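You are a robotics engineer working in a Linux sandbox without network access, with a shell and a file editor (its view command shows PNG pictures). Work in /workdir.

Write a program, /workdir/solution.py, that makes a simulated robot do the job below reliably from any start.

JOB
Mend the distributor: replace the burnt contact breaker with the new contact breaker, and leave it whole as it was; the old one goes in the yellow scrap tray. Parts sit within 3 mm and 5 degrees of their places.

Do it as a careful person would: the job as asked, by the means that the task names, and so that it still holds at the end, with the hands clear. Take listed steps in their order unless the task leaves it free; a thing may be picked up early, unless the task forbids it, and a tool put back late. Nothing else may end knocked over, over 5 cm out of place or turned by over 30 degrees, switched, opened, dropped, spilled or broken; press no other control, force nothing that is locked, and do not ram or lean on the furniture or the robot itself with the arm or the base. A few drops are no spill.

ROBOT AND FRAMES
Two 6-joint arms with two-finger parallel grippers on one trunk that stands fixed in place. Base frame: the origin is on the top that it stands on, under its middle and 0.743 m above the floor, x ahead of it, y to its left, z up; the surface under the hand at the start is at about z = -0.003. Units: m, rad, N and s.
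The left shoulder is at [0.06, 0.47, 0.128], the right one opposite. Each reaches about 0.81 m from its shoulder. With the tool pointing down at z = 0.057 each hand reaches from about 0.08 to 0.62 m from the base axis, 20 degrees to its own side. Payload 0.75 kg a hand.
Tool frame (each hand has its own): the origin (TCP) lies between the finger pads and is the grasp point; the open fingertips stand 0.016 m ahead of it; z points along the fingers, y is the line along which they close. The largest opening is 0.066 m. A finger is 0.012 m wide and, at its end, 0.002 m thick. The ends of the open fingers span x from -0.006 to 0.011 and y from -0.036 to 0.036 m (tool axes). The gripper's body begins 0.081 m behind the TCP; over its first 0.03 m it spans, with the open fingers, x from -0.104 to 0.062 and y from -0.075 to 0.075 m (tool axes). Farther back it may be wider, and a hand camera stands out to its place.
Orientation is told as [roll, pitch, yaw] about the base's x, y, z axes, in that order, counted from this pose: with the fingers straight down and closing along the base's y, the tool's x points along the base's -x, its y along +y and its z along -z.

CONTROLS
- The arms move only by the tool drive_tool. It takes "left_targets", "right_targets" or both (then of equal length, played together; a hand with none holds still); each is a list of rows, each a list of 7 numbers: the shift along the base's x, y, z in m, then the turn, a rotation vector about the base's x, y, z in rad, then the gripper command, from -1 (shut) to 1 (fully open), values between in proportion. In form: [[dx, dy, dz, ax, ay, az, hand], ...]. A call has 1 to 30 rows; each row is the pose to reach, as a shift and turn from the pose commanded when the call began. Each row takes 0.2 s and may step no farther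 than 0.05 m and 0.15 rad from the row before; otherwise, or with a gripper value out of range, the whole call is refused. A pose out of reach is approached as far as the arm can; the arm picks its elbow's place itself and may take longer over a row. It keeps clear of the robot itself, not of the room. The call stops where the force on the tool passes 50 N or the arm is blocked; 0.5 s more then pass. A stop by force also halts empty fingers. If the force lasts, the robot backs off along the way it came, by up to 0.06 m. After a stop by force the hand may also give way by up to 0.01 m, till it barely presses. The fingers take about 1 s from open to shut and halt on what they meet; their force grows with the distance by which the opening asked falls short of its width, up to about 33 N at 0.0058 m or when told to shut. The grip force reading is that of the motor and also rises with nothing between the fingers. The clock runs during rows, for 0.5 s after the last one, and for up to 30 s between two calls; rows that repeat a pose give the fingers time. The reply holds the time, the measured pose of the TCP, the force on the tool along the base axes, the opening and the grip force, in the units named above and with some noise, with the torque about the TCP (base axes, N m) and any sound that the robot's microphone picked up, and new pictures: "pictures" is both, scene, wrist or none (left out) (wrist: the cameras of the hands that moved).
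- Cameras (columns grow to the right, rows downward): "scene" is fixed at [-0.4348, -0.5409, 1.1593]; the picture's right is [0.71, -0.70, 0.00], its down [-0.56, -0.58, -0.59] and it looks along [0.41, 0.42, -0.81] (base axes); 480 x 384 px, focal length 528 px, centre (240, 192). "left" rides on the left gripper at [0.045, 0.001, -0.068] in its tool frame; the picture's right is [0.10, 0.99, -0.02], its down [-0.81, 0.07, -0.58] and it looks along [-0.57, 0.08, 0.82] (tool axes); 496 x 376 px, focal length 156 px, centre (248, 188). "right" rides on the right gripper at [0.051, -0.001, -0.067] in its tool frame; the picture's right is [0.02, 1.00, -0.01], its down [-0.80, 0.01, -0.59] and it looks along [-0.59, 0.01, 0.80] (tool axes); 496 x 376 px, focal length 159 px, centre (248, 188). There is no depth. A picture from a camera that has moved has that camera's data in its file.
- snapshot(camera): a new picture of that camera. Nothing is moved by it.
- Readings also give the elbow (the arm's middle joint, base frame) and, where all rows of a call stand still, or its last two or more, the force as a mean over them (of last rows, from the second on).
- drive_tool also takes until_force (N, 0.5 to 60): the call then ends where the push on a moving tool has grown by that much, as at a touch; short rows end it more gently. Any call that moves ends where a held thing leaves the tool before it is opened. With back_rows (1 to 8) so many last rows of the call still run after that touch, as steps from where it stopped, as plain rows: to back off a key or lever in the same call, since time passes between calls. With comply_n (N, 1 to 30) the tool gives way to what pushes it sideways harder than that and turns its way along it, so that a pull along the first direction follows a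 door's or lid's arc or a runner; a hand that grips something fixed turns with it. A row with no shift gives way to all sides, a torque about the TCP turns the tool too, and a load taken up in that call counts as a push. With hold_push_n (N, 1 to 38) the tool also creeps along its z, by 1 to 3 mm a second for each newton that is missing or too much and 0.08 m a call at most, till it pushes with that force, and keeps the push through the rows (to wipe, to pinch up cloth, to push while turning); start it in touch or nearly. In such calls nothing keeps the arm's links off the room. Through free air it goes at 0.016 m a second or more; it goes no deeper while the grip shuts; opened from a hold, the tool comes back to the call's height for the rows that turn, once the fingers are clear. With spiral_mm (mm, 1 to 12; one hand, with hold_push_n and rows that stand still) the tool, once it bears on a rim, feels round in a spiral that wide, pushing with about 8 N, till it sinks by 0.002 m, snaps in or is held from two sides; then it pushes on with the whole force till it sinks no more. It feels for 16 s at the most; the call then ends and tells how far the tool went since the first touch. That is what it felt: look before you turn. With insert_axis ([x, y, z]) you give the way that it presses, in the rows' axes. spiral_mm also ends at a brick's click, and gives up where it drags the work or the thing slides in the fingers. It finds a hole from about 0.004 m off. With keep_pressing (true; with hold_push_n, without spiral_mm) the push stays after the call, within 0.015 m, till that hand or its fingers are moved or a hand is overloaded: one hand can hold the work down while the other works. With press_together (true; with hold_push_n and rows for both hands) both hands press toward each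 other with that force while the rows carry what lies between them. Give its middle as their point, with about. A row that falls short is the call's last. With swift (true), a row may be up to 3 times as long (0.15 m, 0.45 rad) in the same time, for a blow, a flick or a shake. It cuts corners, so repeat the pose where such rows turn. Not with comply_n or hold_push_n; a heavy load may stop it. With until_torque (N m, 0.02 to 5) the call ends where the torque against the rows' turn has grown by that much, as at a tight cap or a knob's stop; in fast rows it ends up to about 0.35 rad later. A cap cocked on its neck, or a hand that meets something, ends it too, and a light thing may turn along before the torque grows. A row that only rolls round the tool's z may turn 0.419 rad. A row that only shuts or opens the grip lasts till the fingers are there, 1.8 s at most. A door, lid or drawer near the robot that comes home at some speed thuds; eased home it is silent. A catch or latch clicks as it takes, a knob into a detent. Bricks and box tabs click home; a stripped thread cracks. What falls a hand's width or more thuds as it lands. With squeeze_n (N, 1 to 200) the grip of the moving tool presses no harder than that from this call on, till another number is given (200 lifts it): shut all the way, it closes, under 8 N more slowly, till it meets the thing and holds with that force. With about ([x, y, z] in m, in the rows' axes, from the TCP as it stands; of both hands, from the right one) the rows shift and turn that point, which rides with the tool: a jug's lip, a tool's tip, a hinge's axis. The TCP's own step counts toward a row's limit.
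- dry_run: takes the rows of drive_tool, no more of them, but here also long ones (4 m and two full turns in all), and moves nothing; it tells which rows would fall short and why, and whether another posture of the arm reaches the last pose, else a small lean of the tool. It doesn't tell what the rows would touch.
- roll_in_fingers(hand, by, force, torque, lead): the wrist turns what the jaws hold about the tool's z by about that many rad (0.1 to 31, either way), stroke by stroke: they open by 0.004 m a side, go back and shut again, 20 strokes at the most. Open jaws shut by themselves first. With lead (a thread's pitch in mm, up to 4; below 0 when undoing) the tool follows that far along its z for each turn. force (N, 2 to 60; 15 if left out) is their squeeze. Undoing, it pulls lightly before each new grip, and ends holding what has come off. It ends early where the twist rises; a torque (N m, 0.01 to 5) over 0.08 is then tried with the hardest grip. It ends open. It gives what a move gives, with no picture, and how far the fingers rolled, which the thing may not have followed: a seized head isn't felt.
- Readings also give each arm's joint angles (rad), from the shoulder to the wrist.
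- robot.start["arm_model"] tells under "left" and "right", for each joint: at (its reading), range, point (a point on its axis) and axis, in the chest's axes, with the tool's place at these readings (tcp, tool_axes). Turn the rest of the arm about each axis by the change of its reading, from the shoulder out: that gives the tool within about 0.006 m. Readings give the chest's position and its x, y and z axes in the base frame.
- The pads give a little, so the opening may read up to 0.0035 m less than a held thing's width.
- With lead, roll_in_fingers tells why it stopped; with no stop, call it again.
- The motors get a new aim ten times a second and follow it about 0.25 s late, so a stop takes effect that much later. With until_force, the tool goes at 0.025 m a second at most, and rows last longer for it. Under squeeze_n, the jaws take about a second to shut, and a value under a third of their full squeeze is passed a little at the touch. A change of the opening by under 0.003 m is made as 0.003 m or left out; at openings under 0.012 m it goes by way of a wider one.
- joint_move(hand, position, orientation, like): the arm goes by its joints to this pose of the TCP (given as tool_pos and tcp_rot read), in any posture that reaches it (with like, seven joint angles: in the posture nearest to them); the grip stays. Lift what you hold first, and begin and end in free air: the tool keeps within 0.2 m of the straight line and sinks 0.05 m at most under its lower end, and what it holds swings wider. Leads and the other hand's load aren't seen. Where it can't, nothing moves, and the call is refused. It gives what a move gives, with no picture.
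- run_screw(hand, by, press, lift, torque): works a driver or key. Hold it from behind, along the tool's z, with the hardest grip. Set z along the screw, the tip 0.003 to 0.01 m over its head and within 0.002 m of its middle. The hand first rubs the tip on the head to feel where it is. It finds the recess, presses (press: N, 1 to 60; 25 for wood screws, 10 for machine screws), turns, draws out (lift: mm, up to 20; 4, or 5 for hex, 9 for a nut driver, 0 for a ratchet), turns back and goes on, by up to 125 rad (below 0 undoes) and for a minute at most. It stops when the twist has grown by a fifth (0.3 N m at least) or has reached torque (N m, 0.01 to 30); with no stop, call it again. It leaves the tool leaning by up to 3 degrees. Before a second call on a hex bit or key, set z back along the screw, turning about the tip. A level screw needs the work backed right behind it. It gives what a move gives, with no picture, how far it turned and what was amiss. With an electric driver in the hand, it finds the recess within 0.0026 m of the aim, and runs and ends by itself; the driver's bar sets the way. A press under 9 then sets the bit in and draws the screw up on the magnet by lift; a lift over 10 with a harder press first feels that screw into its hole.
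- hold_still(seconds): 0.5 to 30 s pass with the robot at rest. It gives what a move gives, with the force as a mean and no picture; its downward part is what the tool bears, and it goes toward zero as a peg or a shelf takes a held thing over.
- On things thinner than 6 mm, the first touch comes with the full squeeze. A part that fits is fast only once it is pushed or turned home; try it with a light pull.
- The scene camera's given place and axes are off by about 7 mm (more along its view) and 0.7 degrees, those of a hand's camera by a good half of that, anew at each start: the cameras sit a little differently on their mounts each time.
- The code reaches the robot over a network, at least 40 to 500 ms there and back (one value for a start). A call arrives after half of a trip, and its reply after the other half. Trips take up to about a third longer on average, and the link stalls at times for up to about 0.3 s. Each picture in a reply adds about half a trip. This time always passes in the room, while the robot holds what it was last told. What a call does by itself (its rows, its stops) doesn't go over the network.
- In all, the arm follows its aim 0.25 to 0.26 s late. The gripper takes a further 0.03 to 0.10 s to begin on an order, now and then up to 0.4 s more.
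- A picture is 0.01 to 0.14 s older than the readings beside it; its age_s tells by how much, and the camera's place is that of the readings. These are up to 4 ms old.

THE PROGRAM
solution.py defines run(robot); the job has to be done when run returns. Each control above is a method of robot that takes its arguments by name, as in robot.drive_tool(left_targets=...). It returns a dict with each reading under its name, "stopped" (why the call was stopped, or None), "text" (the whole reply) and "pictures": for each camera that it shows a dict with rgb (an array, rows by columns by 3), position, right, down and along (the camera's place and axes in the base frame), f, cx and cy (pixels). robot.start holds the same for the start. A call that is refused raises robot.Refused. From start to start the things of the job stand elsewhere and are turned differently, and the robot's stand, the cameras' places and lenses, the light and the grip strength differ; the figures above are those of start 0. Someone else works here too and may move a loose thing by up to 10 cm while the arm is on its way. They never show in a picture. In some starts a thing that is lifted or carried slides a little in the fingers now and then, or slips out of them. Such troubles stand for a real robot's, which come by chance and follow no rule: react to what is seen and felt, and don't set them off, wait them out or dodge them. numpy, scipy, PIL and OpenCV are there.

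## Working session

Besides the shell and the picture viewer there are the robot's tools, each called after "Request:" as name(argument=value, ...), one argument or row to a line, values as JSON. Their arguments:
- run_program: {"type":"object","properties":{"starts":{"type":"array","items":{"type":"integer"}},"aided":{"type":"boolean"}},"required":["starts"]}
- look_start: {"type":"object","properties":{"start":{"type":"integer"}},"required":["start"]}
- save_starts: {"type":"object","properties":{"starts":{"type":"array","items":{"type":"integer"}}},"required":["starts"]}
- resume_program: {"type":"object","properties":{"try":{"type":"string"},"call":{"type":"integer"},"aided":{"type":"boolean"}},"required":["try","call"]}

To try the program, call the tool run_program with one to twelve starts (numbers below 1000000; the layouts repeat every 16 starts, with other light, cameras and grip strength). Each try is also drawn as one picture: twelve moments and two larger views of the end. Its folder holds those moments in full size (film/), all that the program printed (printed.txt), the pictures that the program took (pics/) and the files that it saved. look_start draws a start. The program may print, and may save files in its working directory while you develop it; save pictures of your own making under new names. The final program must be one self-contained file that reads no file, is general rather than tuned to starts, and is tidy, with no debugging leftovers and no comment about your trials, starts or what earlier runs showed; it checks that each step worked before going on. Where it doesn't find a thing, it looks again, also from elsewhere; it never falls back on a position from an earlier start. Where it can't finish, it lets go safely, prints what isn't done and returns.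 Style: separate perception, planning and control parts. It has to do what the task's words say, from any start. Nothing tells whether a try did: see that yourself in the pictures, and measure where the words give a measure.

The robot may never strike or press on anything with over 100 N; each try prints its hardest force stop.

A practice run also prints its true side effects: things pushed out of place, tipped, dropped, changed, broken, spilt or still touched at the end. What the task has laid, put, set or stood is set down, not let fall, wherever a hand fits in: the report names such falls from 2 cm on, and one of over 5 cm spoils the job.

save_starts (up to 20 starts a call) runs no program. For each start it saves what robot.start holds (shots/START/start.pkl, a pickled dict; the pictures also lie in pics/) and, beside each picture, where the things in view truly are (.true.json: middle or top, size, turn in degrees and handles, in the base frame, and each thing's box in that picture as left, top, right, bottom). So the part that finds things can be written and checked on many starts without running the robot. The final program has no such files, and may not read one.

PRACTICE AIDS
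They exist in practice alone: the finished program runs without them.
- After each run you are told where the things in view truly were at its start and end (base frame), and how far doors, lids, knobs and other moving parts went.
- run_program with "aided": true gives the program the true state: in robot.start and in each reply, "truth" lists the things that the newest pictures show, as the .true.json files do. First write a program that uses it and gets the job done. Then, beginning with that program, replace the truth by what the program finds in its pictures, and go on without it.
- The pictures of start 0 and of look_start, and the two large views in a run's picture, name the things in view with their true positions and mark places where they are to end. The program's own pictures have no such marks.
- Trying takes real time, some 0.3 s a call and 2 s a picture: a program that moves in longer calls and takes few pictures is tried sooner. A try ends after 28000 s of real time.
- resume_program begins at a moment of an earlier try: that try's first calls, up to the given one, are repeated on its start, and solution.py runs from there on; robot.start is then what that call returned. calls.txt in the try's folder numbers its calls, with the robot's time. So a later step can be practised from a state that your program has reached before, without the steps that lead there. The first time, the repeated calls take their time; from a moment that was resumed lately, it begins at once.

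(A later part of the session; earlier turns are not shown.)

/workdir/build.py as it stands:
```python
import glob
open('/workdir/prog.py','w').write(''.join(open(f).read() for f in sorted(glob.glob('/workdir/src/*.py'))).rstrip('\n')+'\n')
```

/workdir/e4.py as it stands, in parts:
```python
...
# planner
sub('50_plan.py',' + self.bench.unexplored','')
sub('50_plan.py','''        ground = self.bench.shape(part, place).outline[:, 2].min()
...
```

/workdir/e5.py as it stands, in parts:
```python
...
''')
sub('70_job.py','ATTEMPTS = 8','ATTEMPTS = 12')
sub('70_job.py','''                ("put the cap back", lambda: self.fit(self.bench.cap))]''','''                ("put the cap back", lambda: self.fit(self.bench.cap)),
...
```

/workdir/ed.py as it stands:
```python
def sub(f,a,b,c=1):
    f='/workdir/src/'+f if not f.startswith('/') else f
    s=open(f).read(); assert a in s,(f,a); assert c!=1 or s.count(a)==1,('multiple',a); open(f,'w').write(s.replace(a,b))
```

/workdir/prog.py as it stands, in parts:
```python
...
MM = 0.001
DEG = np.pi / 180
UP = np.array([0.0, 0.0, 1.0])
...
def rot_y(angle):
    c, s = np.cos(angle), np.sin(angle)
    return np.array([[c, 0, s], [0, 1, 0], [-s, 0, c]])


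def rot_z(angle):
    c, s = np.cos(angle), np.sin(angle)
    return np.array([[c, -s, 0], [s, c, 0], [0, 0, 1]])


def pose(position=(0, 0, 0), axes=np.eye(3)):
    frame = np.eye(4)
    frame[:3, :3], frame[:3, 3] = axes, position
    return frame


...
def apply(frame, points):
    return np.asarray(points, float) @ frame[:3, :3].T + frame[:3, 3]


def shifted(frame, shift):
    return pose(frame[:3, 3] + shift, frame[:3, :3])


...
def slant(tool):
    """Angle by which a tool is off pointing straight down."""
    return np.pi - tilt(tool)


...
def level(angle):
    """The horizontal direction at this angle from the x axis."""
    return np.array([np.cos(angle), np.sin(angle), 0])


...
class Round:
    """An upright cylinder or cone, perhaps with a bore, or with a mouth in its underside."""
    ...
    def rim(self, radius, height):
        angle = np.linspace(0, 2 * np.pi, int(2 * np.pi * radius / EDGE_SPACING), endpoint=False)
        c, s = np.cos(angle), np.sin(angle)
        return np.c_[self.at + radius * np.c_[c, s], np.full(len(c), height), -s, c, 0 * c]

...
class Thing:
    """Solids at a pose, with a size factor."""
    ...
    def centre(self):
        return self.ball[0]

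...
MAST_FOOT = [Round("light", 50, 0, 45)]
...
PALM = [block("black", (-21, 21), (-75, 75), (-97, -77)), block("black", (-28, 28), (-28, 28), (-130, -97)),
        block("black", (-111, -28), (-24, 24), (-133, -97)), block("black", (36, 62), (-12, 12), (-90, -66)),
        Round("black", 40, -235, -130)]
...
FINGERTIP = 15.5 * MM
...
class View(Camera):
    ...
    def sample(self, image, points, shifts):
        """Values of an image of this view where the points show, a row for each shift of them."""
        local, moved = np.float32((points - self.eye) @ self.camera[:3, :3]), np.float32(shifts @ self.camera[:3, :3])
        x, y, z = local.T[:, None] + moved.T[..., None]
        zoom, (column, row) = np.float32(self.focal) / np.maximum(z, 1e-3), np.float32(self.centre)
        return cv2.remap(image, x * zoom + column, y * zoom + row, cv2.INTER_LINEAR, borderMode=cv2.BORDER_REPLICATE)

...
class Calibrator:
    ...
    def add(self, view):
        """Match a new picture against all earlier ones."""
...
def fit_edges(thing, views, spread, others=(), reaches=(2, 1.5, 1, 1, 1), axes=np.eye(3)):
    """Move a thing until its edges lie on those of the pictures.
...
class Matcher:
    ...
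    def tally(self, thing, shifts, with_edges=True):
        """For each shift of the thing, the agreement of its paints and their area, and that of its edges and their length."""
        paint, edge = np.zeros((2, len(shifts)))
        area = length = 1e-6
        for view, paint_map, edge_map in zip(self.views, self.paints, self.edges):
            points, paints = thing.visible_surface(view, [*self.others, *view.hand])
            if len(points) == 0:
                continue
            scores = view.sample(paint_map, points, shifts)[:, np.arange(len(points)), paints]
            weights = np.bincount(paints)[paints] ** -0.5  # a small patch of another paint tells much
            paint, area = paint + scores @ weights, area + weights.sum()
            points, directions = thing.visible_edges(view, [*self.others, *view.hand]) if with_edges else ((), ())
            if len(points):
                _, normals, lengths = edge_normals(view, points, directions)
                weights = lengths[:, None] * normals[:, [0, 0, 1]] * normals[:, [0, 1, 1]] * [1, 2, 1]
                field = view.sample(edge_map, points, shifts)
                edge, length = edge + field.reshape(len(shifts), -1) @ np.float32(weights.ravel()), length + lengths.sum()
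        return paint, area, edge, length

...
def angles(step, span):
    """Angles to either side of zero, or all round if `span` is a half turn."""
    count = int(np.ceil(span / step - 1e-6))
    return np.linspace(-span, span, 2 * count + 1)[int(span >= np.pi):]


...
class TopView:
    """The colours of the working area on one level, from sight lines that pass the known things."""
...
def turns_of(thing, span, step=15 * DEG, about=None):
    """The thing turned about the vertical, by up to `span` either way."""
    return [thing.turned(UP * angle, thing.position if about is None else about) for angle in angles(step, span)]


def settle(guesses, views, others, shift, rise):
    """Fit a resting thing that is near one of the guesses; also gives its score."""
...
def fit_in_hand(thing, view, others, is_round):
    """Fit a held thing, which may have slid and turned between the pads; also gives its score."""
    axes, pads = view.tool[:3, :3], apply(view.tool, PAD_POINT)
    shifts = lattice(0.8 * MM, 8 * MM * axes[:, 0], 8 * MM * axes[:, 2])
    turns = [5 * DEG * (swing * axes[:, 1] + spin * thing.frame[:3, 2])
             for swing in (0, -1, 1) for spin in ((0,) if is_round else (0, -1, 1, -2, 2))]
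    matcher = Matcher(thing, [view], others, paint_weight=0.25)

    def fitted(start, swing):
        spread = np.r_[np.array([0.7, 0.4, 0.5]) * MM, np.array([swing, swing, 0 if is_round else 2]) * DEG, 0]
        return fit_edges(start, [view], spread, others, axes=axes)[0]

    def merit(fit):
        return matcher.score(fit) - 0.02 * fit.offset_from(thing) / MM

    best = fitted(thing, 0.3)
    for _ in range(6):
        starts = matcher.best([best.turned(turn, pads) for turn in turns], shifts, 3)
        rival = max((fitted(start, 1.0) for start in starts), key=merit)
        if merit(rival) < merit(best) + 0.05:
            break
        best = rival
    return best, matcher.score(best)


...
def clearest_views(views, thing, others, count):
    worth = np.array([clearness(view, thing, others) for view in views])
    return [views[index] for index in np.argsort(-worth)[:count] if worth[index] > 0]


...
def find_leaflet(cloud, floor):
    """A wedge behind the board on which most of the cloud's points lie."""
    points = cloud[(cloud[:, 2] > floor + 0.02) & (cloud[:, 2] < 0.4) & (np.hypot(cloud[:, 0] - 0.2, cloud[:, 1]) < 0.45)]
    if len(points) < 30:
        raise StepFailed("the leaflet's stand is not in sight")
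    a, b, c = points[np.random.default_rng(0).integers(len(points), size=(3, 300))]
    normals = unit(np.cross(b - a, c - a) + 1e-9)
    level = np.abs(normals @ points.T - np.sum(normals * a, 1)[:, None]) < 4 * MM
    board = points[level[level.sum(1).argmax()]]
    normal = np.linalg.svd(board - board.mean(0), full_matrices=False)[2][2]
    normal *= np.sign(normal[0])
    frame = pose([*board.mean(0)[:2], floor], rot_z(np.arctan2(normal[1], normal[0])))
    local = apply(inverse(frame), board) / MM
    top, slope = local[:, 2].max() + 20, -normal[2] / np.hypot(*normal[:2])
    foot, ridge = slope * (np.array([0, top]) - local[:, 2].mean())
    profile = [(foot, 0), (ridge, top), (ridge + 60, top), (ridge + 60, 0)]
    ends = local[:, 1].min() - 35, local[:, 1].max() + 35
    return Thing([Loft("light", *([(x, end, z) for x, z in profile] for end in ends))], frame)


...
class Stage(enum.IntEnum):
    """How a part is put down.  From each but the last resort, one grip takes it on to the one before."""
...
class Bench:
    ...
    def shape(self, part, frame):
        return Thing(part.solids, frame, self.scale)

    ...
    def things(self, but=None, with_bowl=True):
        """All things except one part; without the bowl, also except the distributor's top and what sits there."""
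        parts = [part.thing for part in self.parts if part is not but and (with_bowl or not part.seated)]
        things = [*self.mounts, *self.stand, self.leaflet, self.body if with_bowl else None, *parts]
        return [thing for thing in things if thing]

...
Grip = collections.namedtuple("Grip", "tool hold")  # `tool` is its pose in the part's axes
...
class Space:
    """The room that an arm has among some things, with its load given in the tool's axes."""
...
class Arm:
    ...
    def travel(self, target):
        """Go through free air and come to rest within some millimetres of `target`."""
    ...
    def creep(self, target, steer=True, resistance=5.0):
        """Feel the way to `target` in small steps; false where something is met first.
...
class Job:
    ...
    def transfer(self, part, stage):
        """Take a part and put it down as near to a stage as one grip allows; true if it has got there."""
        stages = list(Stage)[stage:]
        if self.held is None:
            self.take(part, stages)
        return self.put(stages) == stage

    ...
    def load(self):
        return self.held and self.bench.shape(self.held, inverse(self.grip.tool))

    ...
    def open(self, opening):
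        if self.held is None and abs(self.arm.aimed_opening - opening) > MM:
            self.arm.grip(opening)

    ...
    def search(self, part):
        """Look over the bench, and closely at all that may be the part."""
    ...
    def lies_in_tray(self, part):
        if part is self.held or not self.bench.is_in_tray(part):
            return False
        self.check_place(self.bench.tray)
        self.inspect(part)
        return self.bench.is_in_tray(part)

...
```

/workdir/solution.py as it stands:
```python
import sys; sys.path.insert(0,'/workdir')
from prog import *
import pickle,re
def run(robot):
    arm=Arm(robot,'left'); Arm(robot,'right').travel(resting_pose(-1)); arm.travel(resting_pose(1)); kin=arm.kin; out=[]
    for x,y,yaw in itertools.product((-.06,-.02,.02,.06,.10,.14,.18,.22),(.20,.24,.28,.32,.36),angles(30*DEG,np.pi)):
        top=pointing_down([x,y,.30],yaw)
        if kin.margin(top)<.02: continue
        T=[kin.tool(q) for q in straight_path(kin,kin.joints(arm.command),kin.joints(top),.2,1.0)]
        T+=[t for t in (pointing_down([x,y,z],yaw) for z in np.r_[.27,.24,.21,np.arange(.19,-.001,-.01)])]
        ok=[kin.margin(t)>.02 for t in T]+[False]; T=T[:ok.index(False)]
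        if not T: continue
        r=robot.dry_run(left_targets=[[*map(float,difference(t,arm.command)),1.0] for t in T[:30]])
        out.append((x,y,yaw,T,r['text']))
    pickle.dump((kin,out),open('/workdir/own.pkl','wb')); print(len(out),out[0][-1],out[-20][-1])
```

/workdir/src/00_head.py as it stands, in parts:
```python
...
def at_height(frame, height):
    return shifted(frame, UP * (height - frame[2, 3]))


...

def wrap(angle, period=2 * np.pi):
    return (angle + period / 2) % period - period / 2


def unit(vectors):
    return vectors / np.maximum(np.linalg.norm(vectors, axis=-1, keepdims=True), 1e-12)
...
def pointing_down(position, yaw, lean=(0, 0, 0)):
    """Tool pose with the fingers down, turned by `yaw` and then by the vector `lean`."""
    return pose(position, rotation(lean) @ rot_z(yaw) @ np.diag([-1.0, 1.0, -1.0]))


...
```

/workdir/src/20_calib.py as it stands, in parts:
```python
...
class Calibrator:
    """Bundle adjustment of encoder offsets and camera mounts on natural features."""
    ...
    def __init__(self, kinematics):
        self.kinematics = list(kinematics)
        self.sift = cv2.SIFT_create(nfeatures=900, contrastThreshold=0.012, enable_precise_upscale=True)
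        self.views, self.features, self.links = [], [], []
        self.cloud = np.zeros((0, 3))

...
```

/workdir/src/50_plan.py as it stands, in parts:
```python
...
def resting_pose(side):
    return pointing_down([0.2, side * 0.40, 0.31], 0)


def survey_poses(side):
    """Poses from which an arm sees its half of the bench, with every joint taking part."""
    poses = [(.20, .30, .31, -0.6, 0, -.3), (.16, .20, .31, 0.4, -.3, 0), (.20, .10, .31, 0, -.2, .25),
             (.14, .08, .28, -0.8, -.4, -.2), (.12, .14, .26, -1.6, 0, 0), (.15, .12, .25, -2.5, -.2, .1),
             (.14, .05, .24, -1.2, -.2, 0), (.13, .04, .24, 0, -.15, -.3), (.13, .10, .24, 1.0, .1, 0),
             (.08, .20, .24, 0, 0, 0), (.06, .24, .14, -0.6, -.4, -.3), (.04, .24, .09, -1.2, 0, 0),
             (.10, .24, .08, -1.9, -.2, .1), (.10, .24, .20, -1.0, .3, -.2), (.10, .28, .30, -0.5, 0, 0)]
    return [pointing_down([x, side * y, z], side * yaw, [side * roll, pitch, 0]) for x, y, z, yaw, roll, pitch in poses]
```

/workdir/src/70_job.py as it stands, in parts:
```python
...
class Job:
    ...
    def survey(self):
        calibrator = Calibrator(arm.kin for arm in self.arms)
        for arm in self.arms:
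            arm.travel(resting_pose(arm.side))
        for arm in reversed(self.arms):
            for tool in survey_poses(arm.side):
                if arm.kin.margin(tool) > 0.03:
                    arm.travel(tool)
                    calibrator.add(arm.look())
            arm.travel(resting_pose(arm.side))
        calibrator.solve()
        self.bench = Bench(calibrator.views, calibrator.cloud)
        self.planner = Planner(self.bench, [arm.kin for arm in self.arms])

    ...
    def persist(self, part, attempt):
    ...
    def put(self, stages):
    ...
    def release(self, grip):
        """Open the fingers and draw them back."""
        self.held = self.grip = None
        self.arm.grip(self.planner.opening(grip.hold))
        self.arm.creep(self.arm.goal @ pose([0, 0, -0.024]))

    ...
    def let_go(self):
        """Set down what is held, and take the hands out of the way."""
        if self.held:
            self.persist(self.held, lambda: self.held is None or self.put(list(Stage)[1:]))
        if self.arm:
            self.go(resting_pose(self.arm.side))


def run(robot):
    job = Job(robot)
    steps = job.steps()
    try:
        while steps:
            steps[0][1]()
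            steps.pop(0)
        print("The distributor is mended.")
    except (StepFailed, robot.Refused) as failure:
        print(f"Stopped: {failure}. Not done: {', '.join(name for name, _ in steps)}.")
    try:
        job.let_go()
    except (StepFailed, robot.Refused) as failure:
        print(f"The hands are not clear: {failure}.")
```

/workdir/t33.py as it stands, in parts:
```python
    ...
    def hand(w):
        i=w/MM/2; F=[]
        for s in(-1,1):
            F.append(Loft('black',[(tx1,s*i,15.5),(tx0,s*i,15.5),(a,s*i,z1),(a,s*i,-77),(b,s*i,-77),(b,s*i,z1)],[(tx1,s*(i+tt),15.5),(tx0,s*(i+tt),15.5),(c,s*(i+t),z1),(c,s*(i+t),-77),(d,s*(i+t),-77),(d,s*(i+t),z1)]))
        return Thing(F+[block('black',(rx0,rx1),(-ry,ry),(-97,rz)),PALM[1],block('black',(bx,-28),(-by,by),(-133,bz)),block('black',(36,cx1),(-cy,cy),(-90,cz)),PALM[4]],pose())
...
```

```bash
cd /workdir && python - <<'E'
from ed import sub
sub('70_job.py','''        calibrator = Calibrator(arm.kin for arm in self.arms)
        for arm in self.arms:
            arm.travel(resting_pose(arm.side))
        for arm in reversed(self.arms):
            for tool in survey_poses(arm.side):
''','''        """Calibrate the arms and find the things; if need be once more, from other places."""
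        for arm in self.arms:
            arm.travel(resting_pose(arm.side))
        try:
            self.survey_from(0)
        except StepFailed as failure:
            print(f"survey: {failure}; looking again")
            self.survey_from(0.02)

    def survey_from(self, farther):
        calibrator = Calibrator(arm.kin for arm in self.arms)
        for arm in reversed(self.arms):
            for tool in survey_poses(arm.side, farther):
''')
sub('50_plan.py','''def survey_poses(side):
    """Poses from which an arm sees its half of the bench, with every joint taking part."""''','''def survey_poses(side, farther):
    """Poses from which an arm sees its half of the bench, with every joint taking part; that much up and out."""''')
sub('50_plan.py','''    return [pointing_down([x, side * y, z], side * yaw, [side * roll, pitch, 0]) for x, y, z, yaw, roll, pitch in poses]''','''    return [pointing_down([x, side * (y + farther), z + farther], side * yaw, [side * roll, pitch, 0])
            for x, y, z, yaw, roll, pitch in poses]''')
sub('20_calib.py','''        self.kinematics = list(kinematics)
''','''        self.kinematics = list(kinematics)
        for kin in self.kinematics:
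            kin.errors = np.zeros(12)
''')
sub('70_job.py','''        if self.held:
            self.persist(self.held, lambda: self.held is None or self.put(list(Stage)[1:]))
''','''        if self.held:
            with contextlib.suppress(StepFailed):
                self.persist(self.held, lambda: self.held is None or self.put(list(Stage)[1:]))
        if self.held:
            with contextlib.suppress(StepFailed):
                self.arm.creep(at_height(self.arm.goal, self.bench.floor))
            self.release(self.grip)
''')
sub('70_job.py','except (StepFailed, robot.Refused) as failure:','except Exception as failure:',2)
E
python build.py; awk 'length>120 {print FILENAME":"FNR": "$0}' src/*.py | sed 's/^src\///'
```

```text
15_shapes.py:27:         rims = [(self.radii[1], high), (bore, high)] * (not covered) + [(radius, low), (self.mouth, low)] * (high - low > 1)
15_shapes.py:242:     return [Thing([Round("black", 55, -12, 0), *MAST_FOOT, Round("black", 44, 45, 57), Round("black", 34, 57, 94)], base),
15_shapes.py:243:             Thing([Round("light", 19, low, low + 25) for low in range(0, 300, 25)], base @ pose(0.09 * UP, rot_y(-18 * DEG))),
20_calib.py:110:         keys, descriptors = self.sift.detectAndCompute(grey, np.uint8(~ndimage.binary_dilation(view.hand_mask, iterations=12)))
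30_fit.py:120:         """For each shift of the thing, the agreement of its paints and their area, and that of its edges and their length."""
30_fit.py:135:                 edge, length = edge + field.reshape(len(shifts), -1) @ np.float32(weights.ravel()), length + lengths.sum()
30_fit.py:168:             edges = view.edge_field * np.float32(np.where(ndimage.binary_dilation(known, np.ones((3, 3))), 0.3, 1))[..., None]
40_find.py:72:     return [rot_z(azimuth) @ rot_y(tip) @ rot_z(spin - azimuth) for tip in np.linspace(0, np.pi, 1 + round(np.pi / step))
40_find.py:173:     points = cloud[(cloud[:, 2] > floor + 0.02) & (cloud[:, 2] < 0.4) & (np.hypot(cloud[:, 0] - 0.2, cloud[:, 1]) < 0.45)]
40_find.py:198:     return fit_edges(rough, clearest_views(views, rough, things, 6), leeway(3, 0, 0, 3, 0.03), things, (3, 2, 1.5, 1))[0]
45_bench.py:141:         now, then = (TopView(pictures, 1.3 * shape.centre[2] - 0.3 * self.floor, [t for t in things if t.solids not in flat])
45_bench.py:176:             thing, score = settle(turns_of(part.thing, part.period / 2, about=about), views, self.things(part), shift, rise)
50_plan.py:121:         corners = [shifted(tool, rise * UP + pull * inward + [ahead, 0, 0]) for rise in (0, 0.025, 0.06, 0.11, 0.17, 0.23)
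50_plan.py:122:                    for pull, ahead in ((0, 0), (0.06, 0), (0.14, 0), (0.24, 0.02), (0.05, 0.06), (0.06, -0.02), (0.06, 0.02))]
50_plan.py:218:             tool, grip = shifted(place @ approach, too_deep * UP), Grip(shifted(grip.tool, too_deep * place[2, :3]), grip.hold)
50_plan.py:222:                 slants = 1.5 * slant(tool) + 2 * abs(tool[2, 1]) + 3 * max(slant(tool), slant(attitude @ grip.tool), 40 * DEG)
50_plan.py:251:         gate = FINGERTIP + 3 * MM - points[np.abs(points[:, 1]) > opening / 2 - (grip.hold.play + 3) * MM, 2].min(initial=FINGERTIP)
50_plan.py:299:         palm, own = (np.max(outline @ sides[best]) for outline in (apply(grip.tool, Space.PALM.outline), self.outline(part)))
70_job.py:58:         self.persist(burnt, lambda: self.lies_in_tray(burnt) or self.transfer(burnt, Stage.GOAL) and self.lies_in_tray(burnt))
```

```bash
cd /workdir && python - <<'E'
from ed import sub
sub('15_shapes.py','''        rims = [(self.radii[1], high), (bore, high)] * (not covered) + [(radius, low), (self.mouth, low)] * (high - low > 1)
        self.samples = np.vstack([self.rim(*rim) for rim in rims])''','''        upper = [] if covered else [(self.radii[1], high), (bore, high)]
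        lower = [(radius, low), (self.mouth, low)] if high - low > 1 else []
        self.samples = np.vstack([self.rim(*rim) for rim in upper + lower])''')
sub('15_shapes.py','''    return [Thing([Round("black", 55, -12, 0), *MAST_FOOT, Round("black", 44, 45, 57), Round("black", 34, 57, 94)], base),
            Thing([Round("light", 19, low, low + 25) for low in range(0, 300, 25)], base @ pose(0.09 * UP, rot_y(-18 * DEG))),
''','''    socket = [Round("black", 55, -12, 0), *MAST_FOOT, Round("black", 44, 45, 57), Round("black", 34, 57, 94)]
    pole = [Round("light", 19, low, low + 25) for low in range(0, 300, 25)]
    return [Thing(socket, base), Thing(pole, base @ pose(0.09 * UP, rot_y(-18 * DEG))),
''')
sub('20_calib.py','''        keys, descriptors = self.sift.detectAndCompute(grey, np.uint8(~ndimage.binary_dilation(view.hand_mask, iterations=12)))''','''        beside_hand = ~ndimage.binary_dilation(view.hand_mask, iterations=12)
        keys, descriptors = self.sift.detectAndCompute(grey, np.uint8(beside_hand))''')
sub('30_fit.py','''"""For each shift of the thing, the agreement of its paints and their area, and that of its edges and their length."""''','''"""Agreement of the paints for each shift of the thing, their area, and the same for the edges."""''')
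sub('30_fit.py','''                field = view.sample(edge_map, points, shifts)
                edge, length = edge + field.reshape(len(shifts), -1) @ np.float32(weights.ravel()), length + lengths.sum()''','''                field = view.sample(edge_map, points, shifts).reshape(len(shifts), -1)
                edge, length = edge + field @ np.float32(weights.ravel()), length + lengths.sum()''')
sub('30_fit.py','''            edges = view.edge_field * np.float32(np.where(ndimage.binary_dilation(known, np.ones((3, 3))), 0.3, 1))[..., None]
''','''            known = ndimage.binary_dilation(known, np.ones((3, 3)))
            edges = view.edge_field * np.float32(np.where(known, 0.3, 1))[..., None]
''')
sub('40_find.py','''    return [rot_z(azimuth) @ rot_y(tip) @ rot_z(spin - azimuth) for tip in''','''    return [rot_z(azimuth) @ rot_y(tip) @ rot_z(spin - azimuth)
            for tip in''')
sub('40_find.py','''    points = cloud[(cloud[:, 2] > floor + 0.02) & (cloud[:, 2] < 0.4) & (np.hypot(cloud[:, 0] - 0.2, cloud[:, 1]) < 0.45)]''','''    within_reach = np.hypot(cloud[:, 0] - 0.2, cloud[:, 1]) < 0.45
    points = cloud[within_reach & (cloud[:, 2] > floor + 0.02) & (cloud[:, 2] < 0.4)]''')
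sub('40_find.py','''    level = np.abs(normals @ points.T - np.sum(normals * a, 1)[:, None]) < 4 * MM
    board = points[level[level.sum(1).argmax()]]''','''    in_plane = np.abs(normals @ points.T - np.sum(normals * a, 1)[:, None]) < 4 * MM
    board = points[in_plane[in_plane.sum(1).argmax()]]''')
sub('40_find.py','''    return fit_edges(rough, clearest_views(views, rough, things, 6), leeway''','''    near = clearest_views(views, rough, things, 6)
    return fit_edges(rough, near, leeway''')
sub('45_bench.py','''        now, then = (TopView(pictures, 1.3 * shape.centre[2] - 0.3 * self.floor, [t for t in things if t.solids not in flat])''','''        height = self.floor + 1.3 * (shape.centre[2] - self.floor)
        now, then = (TopView(pictures, height, [thing for thing in things if thing.solids not in flat])''')
sub('45_bench.py','''            thing, score = settle(turns_of(part.thing, part.period / 2, about=about), views, self.things(part), shift, rise)''','''            guesses = turns_of(part.thing, part.period / 2, about=about)
            thing, score = settle(guesses, views, self.things(part), shift, rise)''')
sub('50_plan.py','''        corners = [shifted(tool, rise * UP + pull * inward + [ahead, 0, 0]) for rise in (0, 0.025, 0.06, 0.11, 0.17, 0.23)
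                   for pull, ahead in ((0, 0), (0.06, 0), (0.14, 0), (0.24, 0.02), (0.05, 0.06), (0.06, -0.02), (0.06, 0.02))]''','''        swerves = (0, 0), (0.06, 0), (0.14, 0), (0.24, 0.02), (0.05, 0.06), (0.06, -0.02), (0.06, 0.02)
        corners = [shifted(tool, rise * UP + pull * inward + [ahead, 0, 0])
                   for rise in (0, 0.025, 0.06, 0.11, 0.17, 0.23) for pull, ahead in swerves]''')
sub('50_plan.py','''            tool, grip = shifted(place @ approach, too_deep * UP), Grip(shifted(grip.tool, too_deep * place[2, :3]), grip.hold)
''','''            tool = shifted(place @ approach, too_deep * UP)
            grip = Grip(shifted(grip.tool, too_deep * place[2, :3]), grip.hold)
''')
sub('50_plan.py','''                slants = 1.5 * slant(tool) + 2 * abs(tool[2, 1]) + 3 * max(slant(tool), slant(attitude @ grip.tool), 40 * DEG)''','''                steepest = max(slant(tool), slant(attitude @ grip.tool), 40 * DEG)
                slants = 1.5 * slant(tool) + 2 * abs(tool[2, 1]) + 3 * steepest''')
sub('50_plan.py','''        gate = FINGERTIP + 3 * MM - points[np.abs(points[:, 1]) > opening / 2 - (grip.hold.play + 3) * MM, 2].min(initial=FINGERTIP)''','''        near_pads = np.abs(points[:, 1]) > opening / 2 - (grip.hold.play + 3) * MM
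        gate = FINGERTIP + 3 * MM - points[near_pads, 2].min(initial=FINGERTIP)''')
sub('50_plan.py','''        palm, own = (np.max(outline @ sides[best]) for outline in (apply(grip.tool, Space.PALM.outline), self.outline(part)))''','''        palm, own = (np.max(outline @ sides[best])
                     for outline in (apply(grip.tool, Space.PALM.outline), self.outline(part)))''')
sub('70_job.py','''        self.persist(burnt, lambda: self.lies_in_tray(burnt) or self.transfer(burnt, Stage.GOAL) and self.lies_in_tray(burnt))''','''        self.persist(burnt, lambda: self.lies_in_tray(burnt)
                     or (self.transfer(burnt, Stage.GOAL) and self.lies_in_tray(burnt)))''')
sub('40_find.py','''    turns = [5 * DEG * (swing * axes[:, 1] + spin * thing.frame[:3, 2])
             for swing in (0, -1, 1) for spin in ((0,) if is_round else (0, -1, 1, -2, 2))]
''','''    spins = angles(5 * DEG, 0 if is_round else 10 * DEG)
''')
sub('40_find.py','''    for _ in range(6):
        starts = matcher''','''    for _ in range(6):
        swings = angles(5 * DEG, 5 * DEG if matcher.score(best) > 1.15 else 30 * DEG)
        turns = [swing * axes[:, 1] + spin * thing.frame[:3, 2] for swing in swings for spin in spins]
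        starts = matcher''')
E
python build.py; awk 'length>120' prog.py; cat > unused.py <<'E'
import ast,re,collections
s=open('/workdir/prog.py').read(); t=ast.parse(s)
names=set()
for n in ast.walk(t):
    if isinstance(n,(ast.FunctionDef,ast.ClassDef)): names.add(n.name)
    if isinstance(n,ast.Name) and isinstance(n.ctx,ast.Store): names.add(n.id)
    if isinstance(n,ast.Attribute) and isinstance(n.ctx,ast.Store): names.add(n.attr)
    if isinstance(n,ast.alias): names.add(n.asname or n.name)
used={n.id for n in ast.walk(t) if isinstance(n,ast.Name) and isinstance(n.ctx,ast.Load)}|{n.attr for n in ast.walk(t) if isinstance(n,ast.Attribute) and isinstance(n.ctx,ast.Load)}
print('unused',sorted(names-used))
import builtins
for f in ast.walk(t):
    if isinstance(f,ast.FunctionDef):
        ld={n.id for n in ast.walk(f) if isinstance(n,ast.Name) and isinstance(n.ctx,ast.Load)}
        st={n.id for n in ast.walk(f) if isinstance(n,ast.Name) and isinstance(n.ctx,ast.Store)}|{a.arg for a in f.args.args}
        if st-ld-{'_','self'}: print(f.name,st-ld-{'_','self'})
allargs={a.arg for n in ast.walk(t) if isinstance(n,ast.arguments) for a in n.args+([n.vararg] if n.vararg else [])+([n.kwarg] if n.kwarg else [])}
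print('undefined',{n.id for n in ast.walk(t) if isinstance(n,ast.Name)}-names-allargs-set(dir(builtins)))
E
python unused.py
```

```text
unused ['_', 'run', 'wrap']
edges {'eye'}
undefined {'failure', 'setback'}
```

```bash
cd /workdir && python - <<'E'
from ed import sub
sub('00_head.py','''def wrap(angle, period=2 * np.pi):
    return (angle + period / 2) % period - period / 2


''','')
import glob,re,collections,numpy as np
D=collections.defaultdict(list)
for f in sorted(glob.glob('runs/03[14]*/out.txt')):
    for l in open(f):
        m=re.search(r'choose_grip (.*?) [LR] w',l)
        if m: p=m.group(1)
        m=re.search(r'in hand.*score (-?[\d.]+)',l)
        if m: D[p].append((float(m.group(1)),f[5:17]))
for k,v in D.items(): print(k,len(v),np.percentile([x[0] for x in v],[0,5,25,50]).round(2),sorted(v)[:5])
E
echo "def wrap(angle, period=2 * np.pi): return (angle + period / 2) % period - period / 2" >> vis.py; python build.py; cat summ.py | head -30
```

```text
cap 109 [1.45 1.57 1.67 1.78] [(1.45, '031_start108'), (1.46, '031_start108'), (1.49, '031_start105'), (1.53, '031_start105'), (1.56, '031_start100')]
rotor arm 124 [1.54 1.59 1.8  1.94] [(1.54, '031_start105'), (1.56, '031_start105'), (1.57, '031_start108'), (1.57, '034_start115'), (1.58, '031_start112')]
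dust shield 116 [1.87 2.   2.21 2.35] [(1.87, '034_start107'), (1.92, '034_start107'), (1.94, '034_start115'), (1.95, '031_start107'), (1.98, '031_start107')]
burnt breaker 46 [1.36 1.38 1.49 1.54] [(1.36, '031_start105'), (1.37, '031_start108'), (1.38, '031_start100'), (1.38, '034_start110'), (1.39, '034_start106')]
new breaker 157 [1.39 1.47 1.55 1.67] [(1.39, '031_start101'), (1.41, '034_start106'), (1.42, '034_start106'), (1.42, '034_start110'), (1.45, '031_start106')]
"""one line per aided run: final true misses of the seated parts"""
import sys,glob,re,dev,numpy as np,os
for d in sorted(glob.glob('runs/%s_start*'%sys.argv[1])):
    run=os.path.basename(d); first={}; last={}; fmax=0
    for n,name,k,r in dev.load(run):
        for t in r.get('truth') or []: first.setdefault(t['name'],t); last[t['name']]=t
        for h in('left','right'): fmax=max(fmax,np.linalg.norm(r.get(h+'_contact_force',[0])))
    o=[]
    for a,b in(('contact breaker','burnt contact breaker'),('dust shield',)*2,('rotor arm',)*2,('distributor cap',)*2):
        if a in last and b in first: o.append('%s %.0fmm %+.0f/%d'%(a.split()[-1][:3],1000*np.linalg.norm(np.subtract(last[a]['centre'],first[b]['centre'])),(last[a]['yaw']-first[b]['yaw']+180)%360-180,last[a]['tilt']))
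    print(run,' | '.join(o),'fmax %.0f'%fmax)
```

```bash
cd /workdir && python fake.py 33 | cut -c1-100 && cp prog.py solution.py && cp prog.py prog_v4.py
```

```text
33 16s fast 10.3 m in 115, slow 1.15 cap[l w54 l0 r-2 h16]>1(182,283 l0 r-12 h0) rot[l w22 l0 r-2 h0
```

Request:
run_program(
  starts=[200,201,202,203,204,205,206,207,208,209,210,211],
)

```text
start 200: the program ran to its end; ended at 1054 s after 744 calls; force stops 0; side effects: none; picture: runs/038_start200/film.png
truly, at the start (base frame, m): contact breaker middle [0.192, -0.02, 0.0], turned 101.0 degrees; distributor cap middle [0.13, 0.079, 0.128], turned -90.0 degrees; yellow scrap tray top [0.162, -0.17, -0.005], turned -97.0 degrees; distributor leaflet middle [0.354, 0.081, 0.122], turned -90.0 degrees; mainshaft leaflet middle [0.573, 0.06, 0.122], turned 90.0 degrees
truly, at the end (base frame, m): distributor cap middle [0.13, 0.079, 0.128], turned -90.0 degrees; burnt contact breaker middle [0.165, -0.167, 0.004], turned -30.0 degrees; yellow scrap tray top [0.163, -0.17, -0.005], turned -97.0 degrees; scrap tray middle [0.163, -0.17, 0.003], turned -97.0 degrees; distributor leaflet middle [0.354, 0.081, 0.122], turned -90.0 degrees
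new breaker: the hand met something on its way; trying again
The distributor is mended.

start 201: the program ran to its end; ended at 1286 s after 798 calls; force stops 0; side effects: none; picture: runs/038_start201/film.png
truly, at the start (base frame, m): contact breaker middle [0.185, 0.156, 0.004], turned -152.0 degrees; distributor cap middle [0.112, 0.074, 0.125], turned -95.0 degrees; distributor leaflet middle [0.325, -0.002, 0.129], turned -94.0 degrees
truly, at the end (base frame, m): distributor cap middle [0.112, 0.074, 0.125], turned -95.0 degrees; burnt contact breaker middle [0.059, -0.132, 0.008], turned 29.0 degrees; yellow scrap tray top [0.06, -0.13, -0.001], turned 177.0 degrees; scrap tray middle [0.06, -0.13, 0.008], turned 177.0 degrees
The distributor is mended.

start 202: the program ran to its end; ended at 1385 s after 863 calls; force stops 0; side effects: none; picture: runs/038_start202/film.png
truly, at the start (base frame, m): contact breaker middle [0.134, -0.15, 0.005], turned 138.0 degrees; distributor cap middle [0.116, 0.023, 0.126], turned -92.0 degrees; yellow scrap tray top [0.134, -0.244, 0.0], turned -94.0 degrees; distributor leaflet middle [0.318, -0.11, 0.119], turned -99.0 degrees; scrap tray middle [0.134, -0.244, 0.009], turned -94.0 degrees
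truly, at the end (base frame, m): distributor cap middle [0.116, 0.023, 0.126], turned -92.0 degrees; burnt contact breaker middle [0.134, -0.242, 0.009], turned -33.0 degrees; yellow scrap tray top [0.135, -0.243, 0.0], turned -94.0 degrees; scrap tray middle [0.135, -0.243, 0.009], turned -94.0 degrees; distributor leaflet middle [0.318, -0.11, 0.119], turned -99.0 degrees
dust shield: the grip has given way; trying again
The distributor is mended.

start 203: the program ran to its end; ended at 1363 s after 737 calls; force stops 0; side effects: none; picture: runs/038_start203/film.png
truly, at the start (base frame, m): contact breaker middle [0.086, -0.093, -0.001], turned 46.0 degrees; distributor cap middle [0.121, 0.077, 0.124], turned -88.0 degrees; yellow scrap tray top [0.162, -0.193, -0.006], turned -92.0 degrees; distributor leaflet middle [0.326, -0.011, 0.129], turned -83.0 degrees; scrap tray middle [0.162, -0.193, 0.003], turned -92.0 degrees; mainshaft leaflet middle [0.557, 0.091, 0.129], turned 92.0 degrees
truly, at the end (base frame, m): distributor cap middle [0.121, 0.077, 0.124], turned -88.0 degrees; burnt contact breaker middle [0.161, -0.189, 0.003], turned -29.0 degrees; yellow scrap tray top [0.162, -0.193, -0.006], turned -92.0 degrees; scrap tray middle [0.162, -0.193, 0.003], turned -92.0 degrees
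The distributor is mended.

start 204: the program ran to its end; ended at 2799 s after 1625 calls; force stops 2, the hardest at 50 N; side effects: none; picture: runs/038_start204/film.png
truly, at the start (base frame, m): contact breaker middle [0.142, 0.019, 0.0], turned -73.0 degrees; distributor cap middle [0.083, 0.066, 0.122], turned -87.0 degrees; yellow scrap tray top [0.077, -0.185, -0.005], turned -117.0 degrees; distributor leaflet middle [0.273, 0.213, 0.116], turned -85.0 degrees; mainshaft leaflet middle [0.529, 0.103, 0.116], turned 75.0 degrees
truly, at the end (base frame, m): distributor cap middle [0.083, 0.066, 0.122], turned -87.0 degrees; burnt contact breaker middle [0.077, -0.186, 0.004], turned 0.0 degrees; yellow scrap tray top [0.077, -0.185, -0.005], turned -117.0 degrees; distributor leaflet middle [0.273, 0.213, 0.116], turned -85.0 degrees; scrap tray middle [0.077, -0.185, 0.004], turned -117.0 degrees
new breaker: the grip has given way; trying again
new breaker: the grip has given way; trying again
rotor arm: the left arm stopped in row 2 (left hand): the force on the tool passed its limit at 50 N (the readings are from after the stop); the commanded pose is now the measured one; trying again
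rotor arm: the left arm stopped in row 2 (left hand): the force on the tool passed its limit at 50 N (the readings are from after the stop); the commanded pose is now the measured one; trying again
The distributor is mended.

start 205: the program ran to its end; ended at 1332 s after 893 calls; force stops 0; side effects: none; picture: runs/038_start205/film.png
truly, at the start (base frame, m): contact breaker middle [0.076, -0.092, 0.001], turned -20.0 degrees; distributor cap middle [0.143, 0.07, 0.122], turned -95.0 degrees; yellow scrap tray top [0.087, -0.174, -0.004], turned 10.0 degrees; distributor leaflet middle [0.369, 0.167, 0.119], turned -93.0 degrees; scrap tray middle [0.087, -0.174, 0.004], turned 10.0 degrees; mainshaft leaflet middle [0.578, 0.032, 0.119], turned 85.0 degrees
truly, at the end (base frame, m): distributor cap middle [0.143, 0.07, 0.122], turned -95.0 degrees; burnt contact breaker middle [0.06, -0.162, 0.005], turned -3.0 degrees; yellow scrap tray top [0.087, -0.174, -0.004], turned 10.0 degrees; distributor leaflet middle [0.369, 0.167, 0.119], turned -93.0 degrees; scrap tray middle [0.087, -0.174, 0.004], turned 10.0 degrees
burnt breaker: the grip has given way; trying again
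burnt breaker: the burnt breaker is not where it should be; trying again
The distributor is mended.

start 206: the program ran to its end; ended at 1702 s after 953 calls; force stops 0; side effects: none; picture: runs/038_start206/film.png
truly, at the start (base frame, m): contact breaker middle [0.07, -0.075, 0.004], turned 112.0 degrees; distributor cap middle [0.123, 0.04, 0.125], turned -91.0 degrees; yellow scrap tray top [0.154, -0.236, -0.001], turned -102.0 degrees; distributor leaflet middle [0.306, 0.073, 0.123], turned -97.0 degrees; scrap tray middle [0.154, -0.236, 0.007], turned -102.0 degrees; mainshaft leaflet middle [0.559, 0.031, 0.123], turned 89.0 degrees
truly, at the end (base frame, m): distributor cap middle [0.123, 0.04, 0.125], turned -1.0 degrees; burnt contact breaker middle [0.153, -0.235, 0.008], turned -29.0 degrees; yellow scrap tray top [0.154, -0.235, -0.001], turned -102.0 degrees; scrap tray middle [0.154, -0.235, 0.007], turned -102.0 degrees; distributor leaflet middle [0.311, 0.071, 0.123], turned -96.0 degrees
cap: the grip has given way; trying again
The distributor is mended.

start 207: the program ran to its end; ended at 1382 s after 865 calls; force stops 0; side effects: none; picture: runs/038_start207/film.png
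truly, at the start (base frame, m): contact breaker middle [0.091, 0.214, 0.007], turned 105.0 degrees; distributor cap middle [0.1, 0.064, 0.129], turned -85.0 degrees; yellow scrap tray top [0.076, -0.168, 0.002], turned -174.0 degrees; distributor leaflet middle [0.323, 0.048, 0.131], turned -85.0 degrees; mainshaft leaflet middle [0.535, 0.105, 0.131], turned 95.0 degrees
truly, at the end (base frame, m): distributor cap middle [0.1, 0.064, 0.129], turned -84.0 degrees; burnt contact breaker middle [0.076, -0.168, 0.011], turned 0.0 degrees; yellow scrap tray top [0.076, -0.167, 0.002], turned -174.0 degrees; scrap tray middle [0.076, -0.167, 0.011], turned -174.0 degrees; distributor leaflet middle [0.323, 0.048, 0.131], turned -85.0 degrees
The distributor is mended.

start 208: the program ran to its end; ended at 1117 s after 739 calls; force stops 0; side effects: none; picture: runs/038_start208/film.png
truly, at the start (base frame, m): contact breaker middle [0.006, -0.133, 0.005], turned -175.0 degrees; distributor cap middle [0.114, 0.064, 0.123], turned -89.0 degrees; yellow scrap tray top [0.147, -0.219, 0.001], turned -98.0 degrees; distributor leaflet middle [0.314, 0.116, 0.128], turned -85.0 degrees; mainshaft leaflet middle [0.549, 0.095, 0.128], turned 95.0 degrees; scrap tray middle [0.147, -0.219, 0.01], turned -98.0 degrees
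truly, at the end (base frame, m): distributor cap middle [0.114, 0.064, 0.123], turned -89.0 degrees; burnt contact breaker middle [0.147, -0.219, 0.009], turned -30.0 degrees; yellow scrap tray top [0.147, -0.219, 0.001], turned -98.0 degrees; scrap tray middle [0.147, -0.219, 0.01], turned -98.0 degrees; distributor leaflet middle [0.314, 0.116, 0.128], turned -85.0 degrees
The distributor is mended.

start 209: the program ran to its end; ended at 1267 s after 860 calls; force stops 0; side effects: none; picture: runs/038_start209/film.png
truly, at the start (base frame, m): contact breaker middle [0.014, -0.219, 0.002], turned 69.0 degrees; distributor cap middle [0.148, 0.026, 0.132], turned -91.0 degrees; yellow scrap tray top [0.179, -0.251, -0.002], turned -103.0 degrees; scrap tray middle [0.179, -0.251, 0.007], turned -103.0 degrees; distributor leaflet middle [0.359, 0.054, 0.121], turned -87.0 degrees
truly, at the end (base frame, m): distributor cap middle [0.148, 0.026, 0.132], turned -91.0 degrees; burnt contact breaker middle [0.179, -0.251, 0.007], turned -31.0 degrees; yellow scrap tray top [0.179, -0.251, -0.002], turned -103.0 degrees; scrap tray middle [0.179, -0.251, 0.007], turned -103.0 degrees; distributor leaflet middle [0.359, 0.054, 0.121], turned -87.0 degrees
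dust shield: the cap has been moved; trying again
The distributor is mended.

start 210: the program ran to its end; ended at 1089 s after 724 calls; force stops 0; side effects: none; picture: runs/038_start210/film.png
truly, at the start (base frame, m): contact breaker middle [0.016, -0.123, 0.002], turned 135.0 degrees; distributor cap middle [0.137, 0.081, 0.132], turned -85.0 degrees; yellow scrap tray top [0.157, -0.193, -0.002], turned -99.0 degrees; distributor leaflet middle [0.349, 0.066, 0.118], turned -92.0 degrees; scrap tray middle [0.157, -0.193, 0.007], turned -99.0 degrees; mainshaft leaflet middle [0.558, 0.136, 0.118], turned 88.0 degrees
truly, at the end (base frame, m): distributor cap middle [0.137, 0.081, 0.132], turned -85.0 degrees; burnt contact breaker middle [0.157, -0.192, 0.007], turned -30.0 degrees; yellow scrap tray top [0.157, -0.193, -0.002], turned -99.0 degrees; scrap tray middle [0.157, -0.193, 0.007], turned -99.0 degrees; distributor leaflet middle [0.349, 0.066, 0.118], turned -92.0 degrees
The distributor is mended.

start 211: the program ran to its end; ended at 1385 s after 909 calls; force stops 0; side effects: none; picture: runs/038_start211/film.png
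truly, at the start (base frame, m): contact breaker middle [0.018, -0.106, 0.007], turned -134.0 degrees; distributor cap middle [0.12, -0.028, 0.134], turned -89.0 degrees; yellow scrap tray top [0.166, -0.285, 0.002], turned -95.0 degrees; scrap tray middle [0.166, -0.285, 0.01], turned -95.0 degrees
truly, at the end (base frame, m): distributor cap middle [0.12, -0.028, 0.134], turned -89.0 degrees; burnt contact breaker middle [0.165, -0.282, 0.011], turned -29.0 degrees; yellow scrap tray top [0.166, -0.285, 0.002], turned -95.0 degrees; scrap tray middle [0.166, -0.285, 0.01], turned -95.0 degrees; distributor leaflet middle [0.305, 0.076, 0.136], turned -86.0 degrees
rotor arm: the rotor arm is not where it should be; trying again
The distributor is mended.
```

View /workdir/runs/038_start204/film.png

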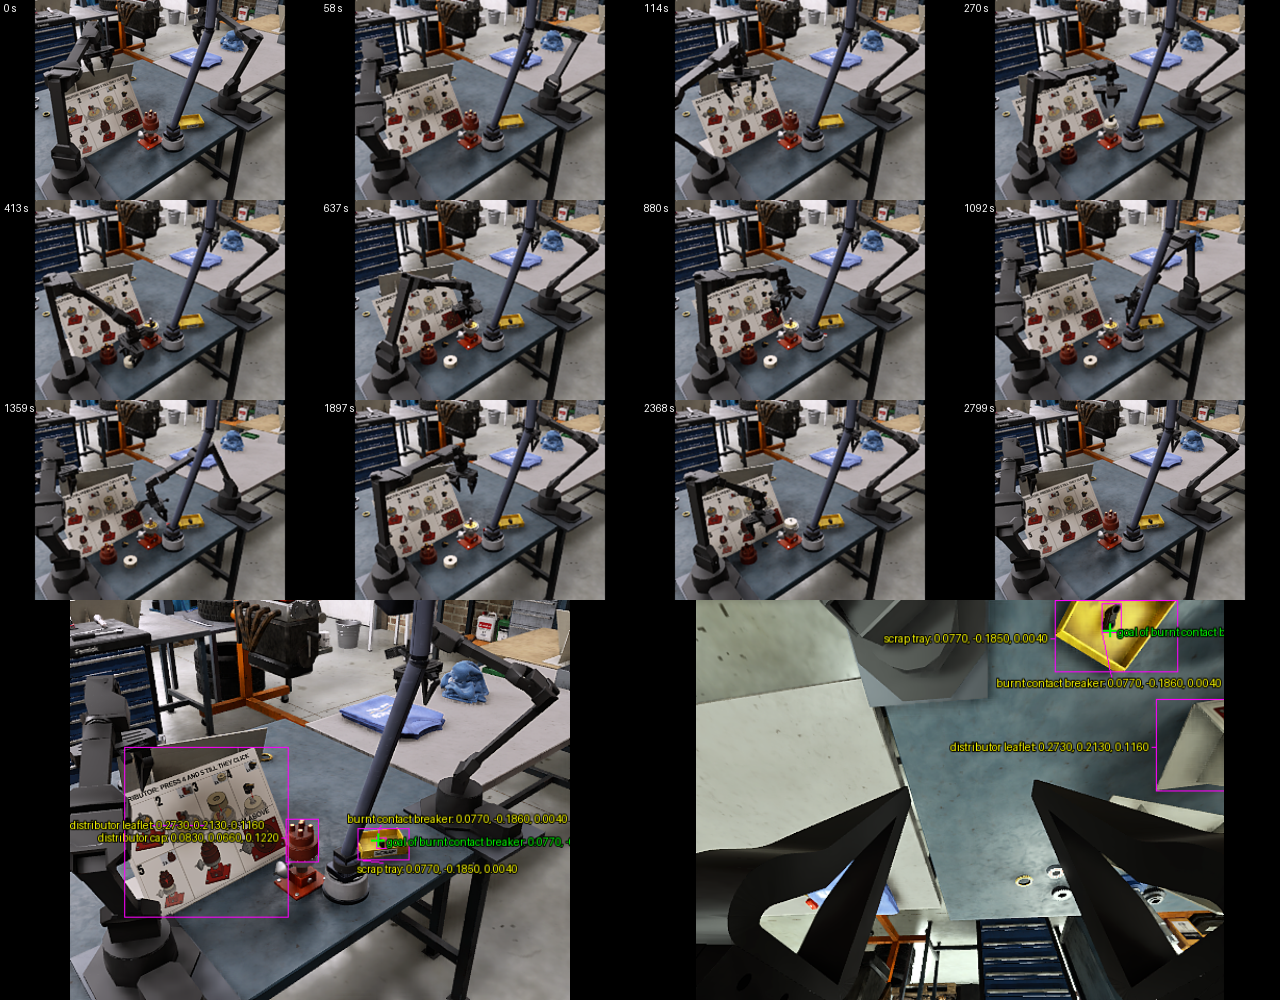

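```bash
cd /workdir; ls runs/038_start204; ls runs/038_start204/pics | wc -l; ls runs/038_start204/pics | head -5; cat runs/038_start204/pics/$(ls runs/038_start204/pics | grep json | sed -n 10p); cat tile.py; head -5 runs/038_start204/calls.txt; cat runs/038_start204/printed.txt; du -sh runs/038_start204
```

```text
calls.txt
film
film.png
pics
printed.txt
solution.py
528
000_left.json
000_left.png
000_right.json
000_right.png
000_scene.json
{"position": [0.1257, -0.112, 0.2998], "right": [-0.9084, 0.4133, 0.0624], "down": [0.3422, 0.6496, 0.6789], "along": [0.2401, 0.638, -0.7316], "f": 177.0, "cx": 248.0, "cy": 188.0, "age_s": 0.041}import sys
from PIL import Image, ImageDraw
def tile(files,out='view/a.png',cols=4,scale=1.0,crop=None,labels=None):
    ims=[Image.open(f).convert('RGB') if isinstance(f,str) else Image.fromarray(f) for f in files]
    if crop: ims=[i.crop(crop) for i in ims]
    w=int(max(i.width for i in ims)*scale); h=int(max(i.height for i in ims)*scale)
    cols=min(cols,len(ims))
    W=Image.new('RGB',(w*cols,h*((len(ims)+cols-1)//cols)))
    for k,i in enumerate(ims):
        i=i.resize((int(i.width*scale),int(i.height*scale)),Image.BICUBIC)
        t=labels[k] if labels else (files[k].split('/')[-1] if isinstance(files[k],str) else str(k))
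        ImageDraw.Draw(i).text((2,2),t,fill=(0,255,0))
        W.paste(i,((k%cols)*w,(k//cols)*h))
    W.save(out)
if __name__=='__main__':
    import argparse
    a=argparse.ArgumentParser(); a.add_argument('files',nargs='+'); a.add_argument('-o',default='view/a.png'); a.add_argument('-c',type=int,default=4); a.add_argument('-s',type=float,default=1); a.add_argument('--crop')
    a=a.parse_args(); tile(a.files,a.o,a.c,a.s,tuple(map(int,a.crop.split(','))) if a.crop else None)
1 2.8 s drive_tool
2 4.9 s drive_tool
3 7.5 s drive_tool
4 7.7 s snapshot
5 11.1 s drive_tool
new breaker: the grip has given way; trying again
new breaker: the grip has given way; trying again
rotor arm: the left arm stopped in row 2 (left hand): the force on the tool passed its limit at 50 N (the readings are from after the stop); the commanded pose is now the measured one; trying again
rotor arm: the left arm stopped in row 2 (left hand): the force on the tool passed its limit at 50 N (the readings are from after the stop); the commanded pose is now the measured one; trying again
The distributor is mended.
77M	runs/038_start204
```

```bash
cd /workdir && cat > pl.py <<'E'
"""list the pictures of a self-contained run: number, call, time, tool position"""
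import sys,glob,json,os,numpy as np
def pics(run):
    calls=[l.split() for l in open('/workdir/runs/%s/calls.txt'%run)]
    snaps=[(int(c[0]),float(c[1])) for c in calls if c[3]=='snapshot']
    files=[f for f in sorted(glob.glob('/workdir/runs/%s/pics/*.json'%run)) if not os.path.basename(f).startswith('000')]
    return [(f[:-5]+'.png',n,t,json.load(open(f))) for f,(n,t) in zip(files,snaps)]
def project(j,p):
    d=np.subtract(p,j['position']); z=d@j['along']; return np.array([j['cx']+j['f']*(d@j['right'])/z,j['cy']+j['f']*(d@j['down'])/z]),z
if __name__=='__main__':
    print(' | '.join('%s #%d t%.0f %s'%(os.path.basename(f)[:5],n,t,','.join('%.0f'%(1000*x) for x in j['position'])) for f,n,t,j in pics(sys.argv[1]) if int(sys.argv[2])<=n<=int(sys.argv[3])))
E
python pl.py 038_start204 1200 1630
```

```text
602_l #1209 t2198 85,220,220 | 605_l #1211 t2203 166,115,225 | 607_l #1215 t2212 162,-69,222 | 612_r #1218 t2222 -3,-55,126 | 615_r #1220 t2228 -102,-178,128 | 617_r #1222 t2234 4,-148,129 | 621_r #1224 t2240 115,-97,127 | 625_r #1226 t2246 149,-18,127 | 627_r #1232 t2252 98,-224,131 | 630_r #1250 t2271 -2,-142,129 | 633_r #1253 t2276 -131,-99,104 | 637_r #1275 t2299 -21,-160,85 | 654_r #1297 t2326 -18,-157,72 | 670_r #1299 t2332 -17,-151,78 | 674_r #1303 t2340 108,-149,81 | 699_r #1306 t2349 89,-5,106 | 701_r #1309 t2355 115,-130,109 | 705_r #1312 t2363 213,-215,109 | 708_r #1314 t2368 178,-55,108 | 712_r #1317 t2374 116,-121,106 | 717_r #1323 t2379 115,-123,95 | 733_r #1342 t2399 111,-123,100 | 735_r #1346 t2407 98,-111,99 | 755_r #1352 t2413 55,-43,106 | 757_r #1371 t2432 114,-132,108 | 760_r #1382 t2444 189,-85,105 | 762_r #1392 t2454 179,-3,104 | 768_r #1406 t2468 178,-91,118 | 783_r #1417 t2480 171,-86,104 | 799_r #1434 t2498 162,-87,114 | 808_r #1468 t2538 234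,-111,35 | 810_r #1470 t2544 157,-105,126 | 840_r #1472 t2550 179,-54,105 | 843_r #1501 t2591 215,-214,109 | 847_r #1503 t2596 113,-131,111 | 849_r #1506 t2604 88,-8,107 | 852_r #1509 t2609 114,-123,104 | 869_r #1512 t2617 115,-125,94 | 886_r #1515 t2624 113,-122,100 | 888_r #1520 t2636 98,-111,98 | 908_r #1531 t2647 55,-43,107 | 910_r #1550 t2667 113,-132,108 | 912_r #1553 t2673 188,-84,105 | 914_r #1576 t2697 180,-5,105 | 921_r #1606 t2734 178,-90,118 | 941_r #1608 t2740 170,-85,104 | 959_r #1611 t2747 160,-86,115 | 965_r #1615 t2765 132,-104,121 | 993_r #1617 t2772 88,-9,110 | 995_r #1620 t2780 94,-114,110 | 999_r #1623 t2787 214,-215,110
```

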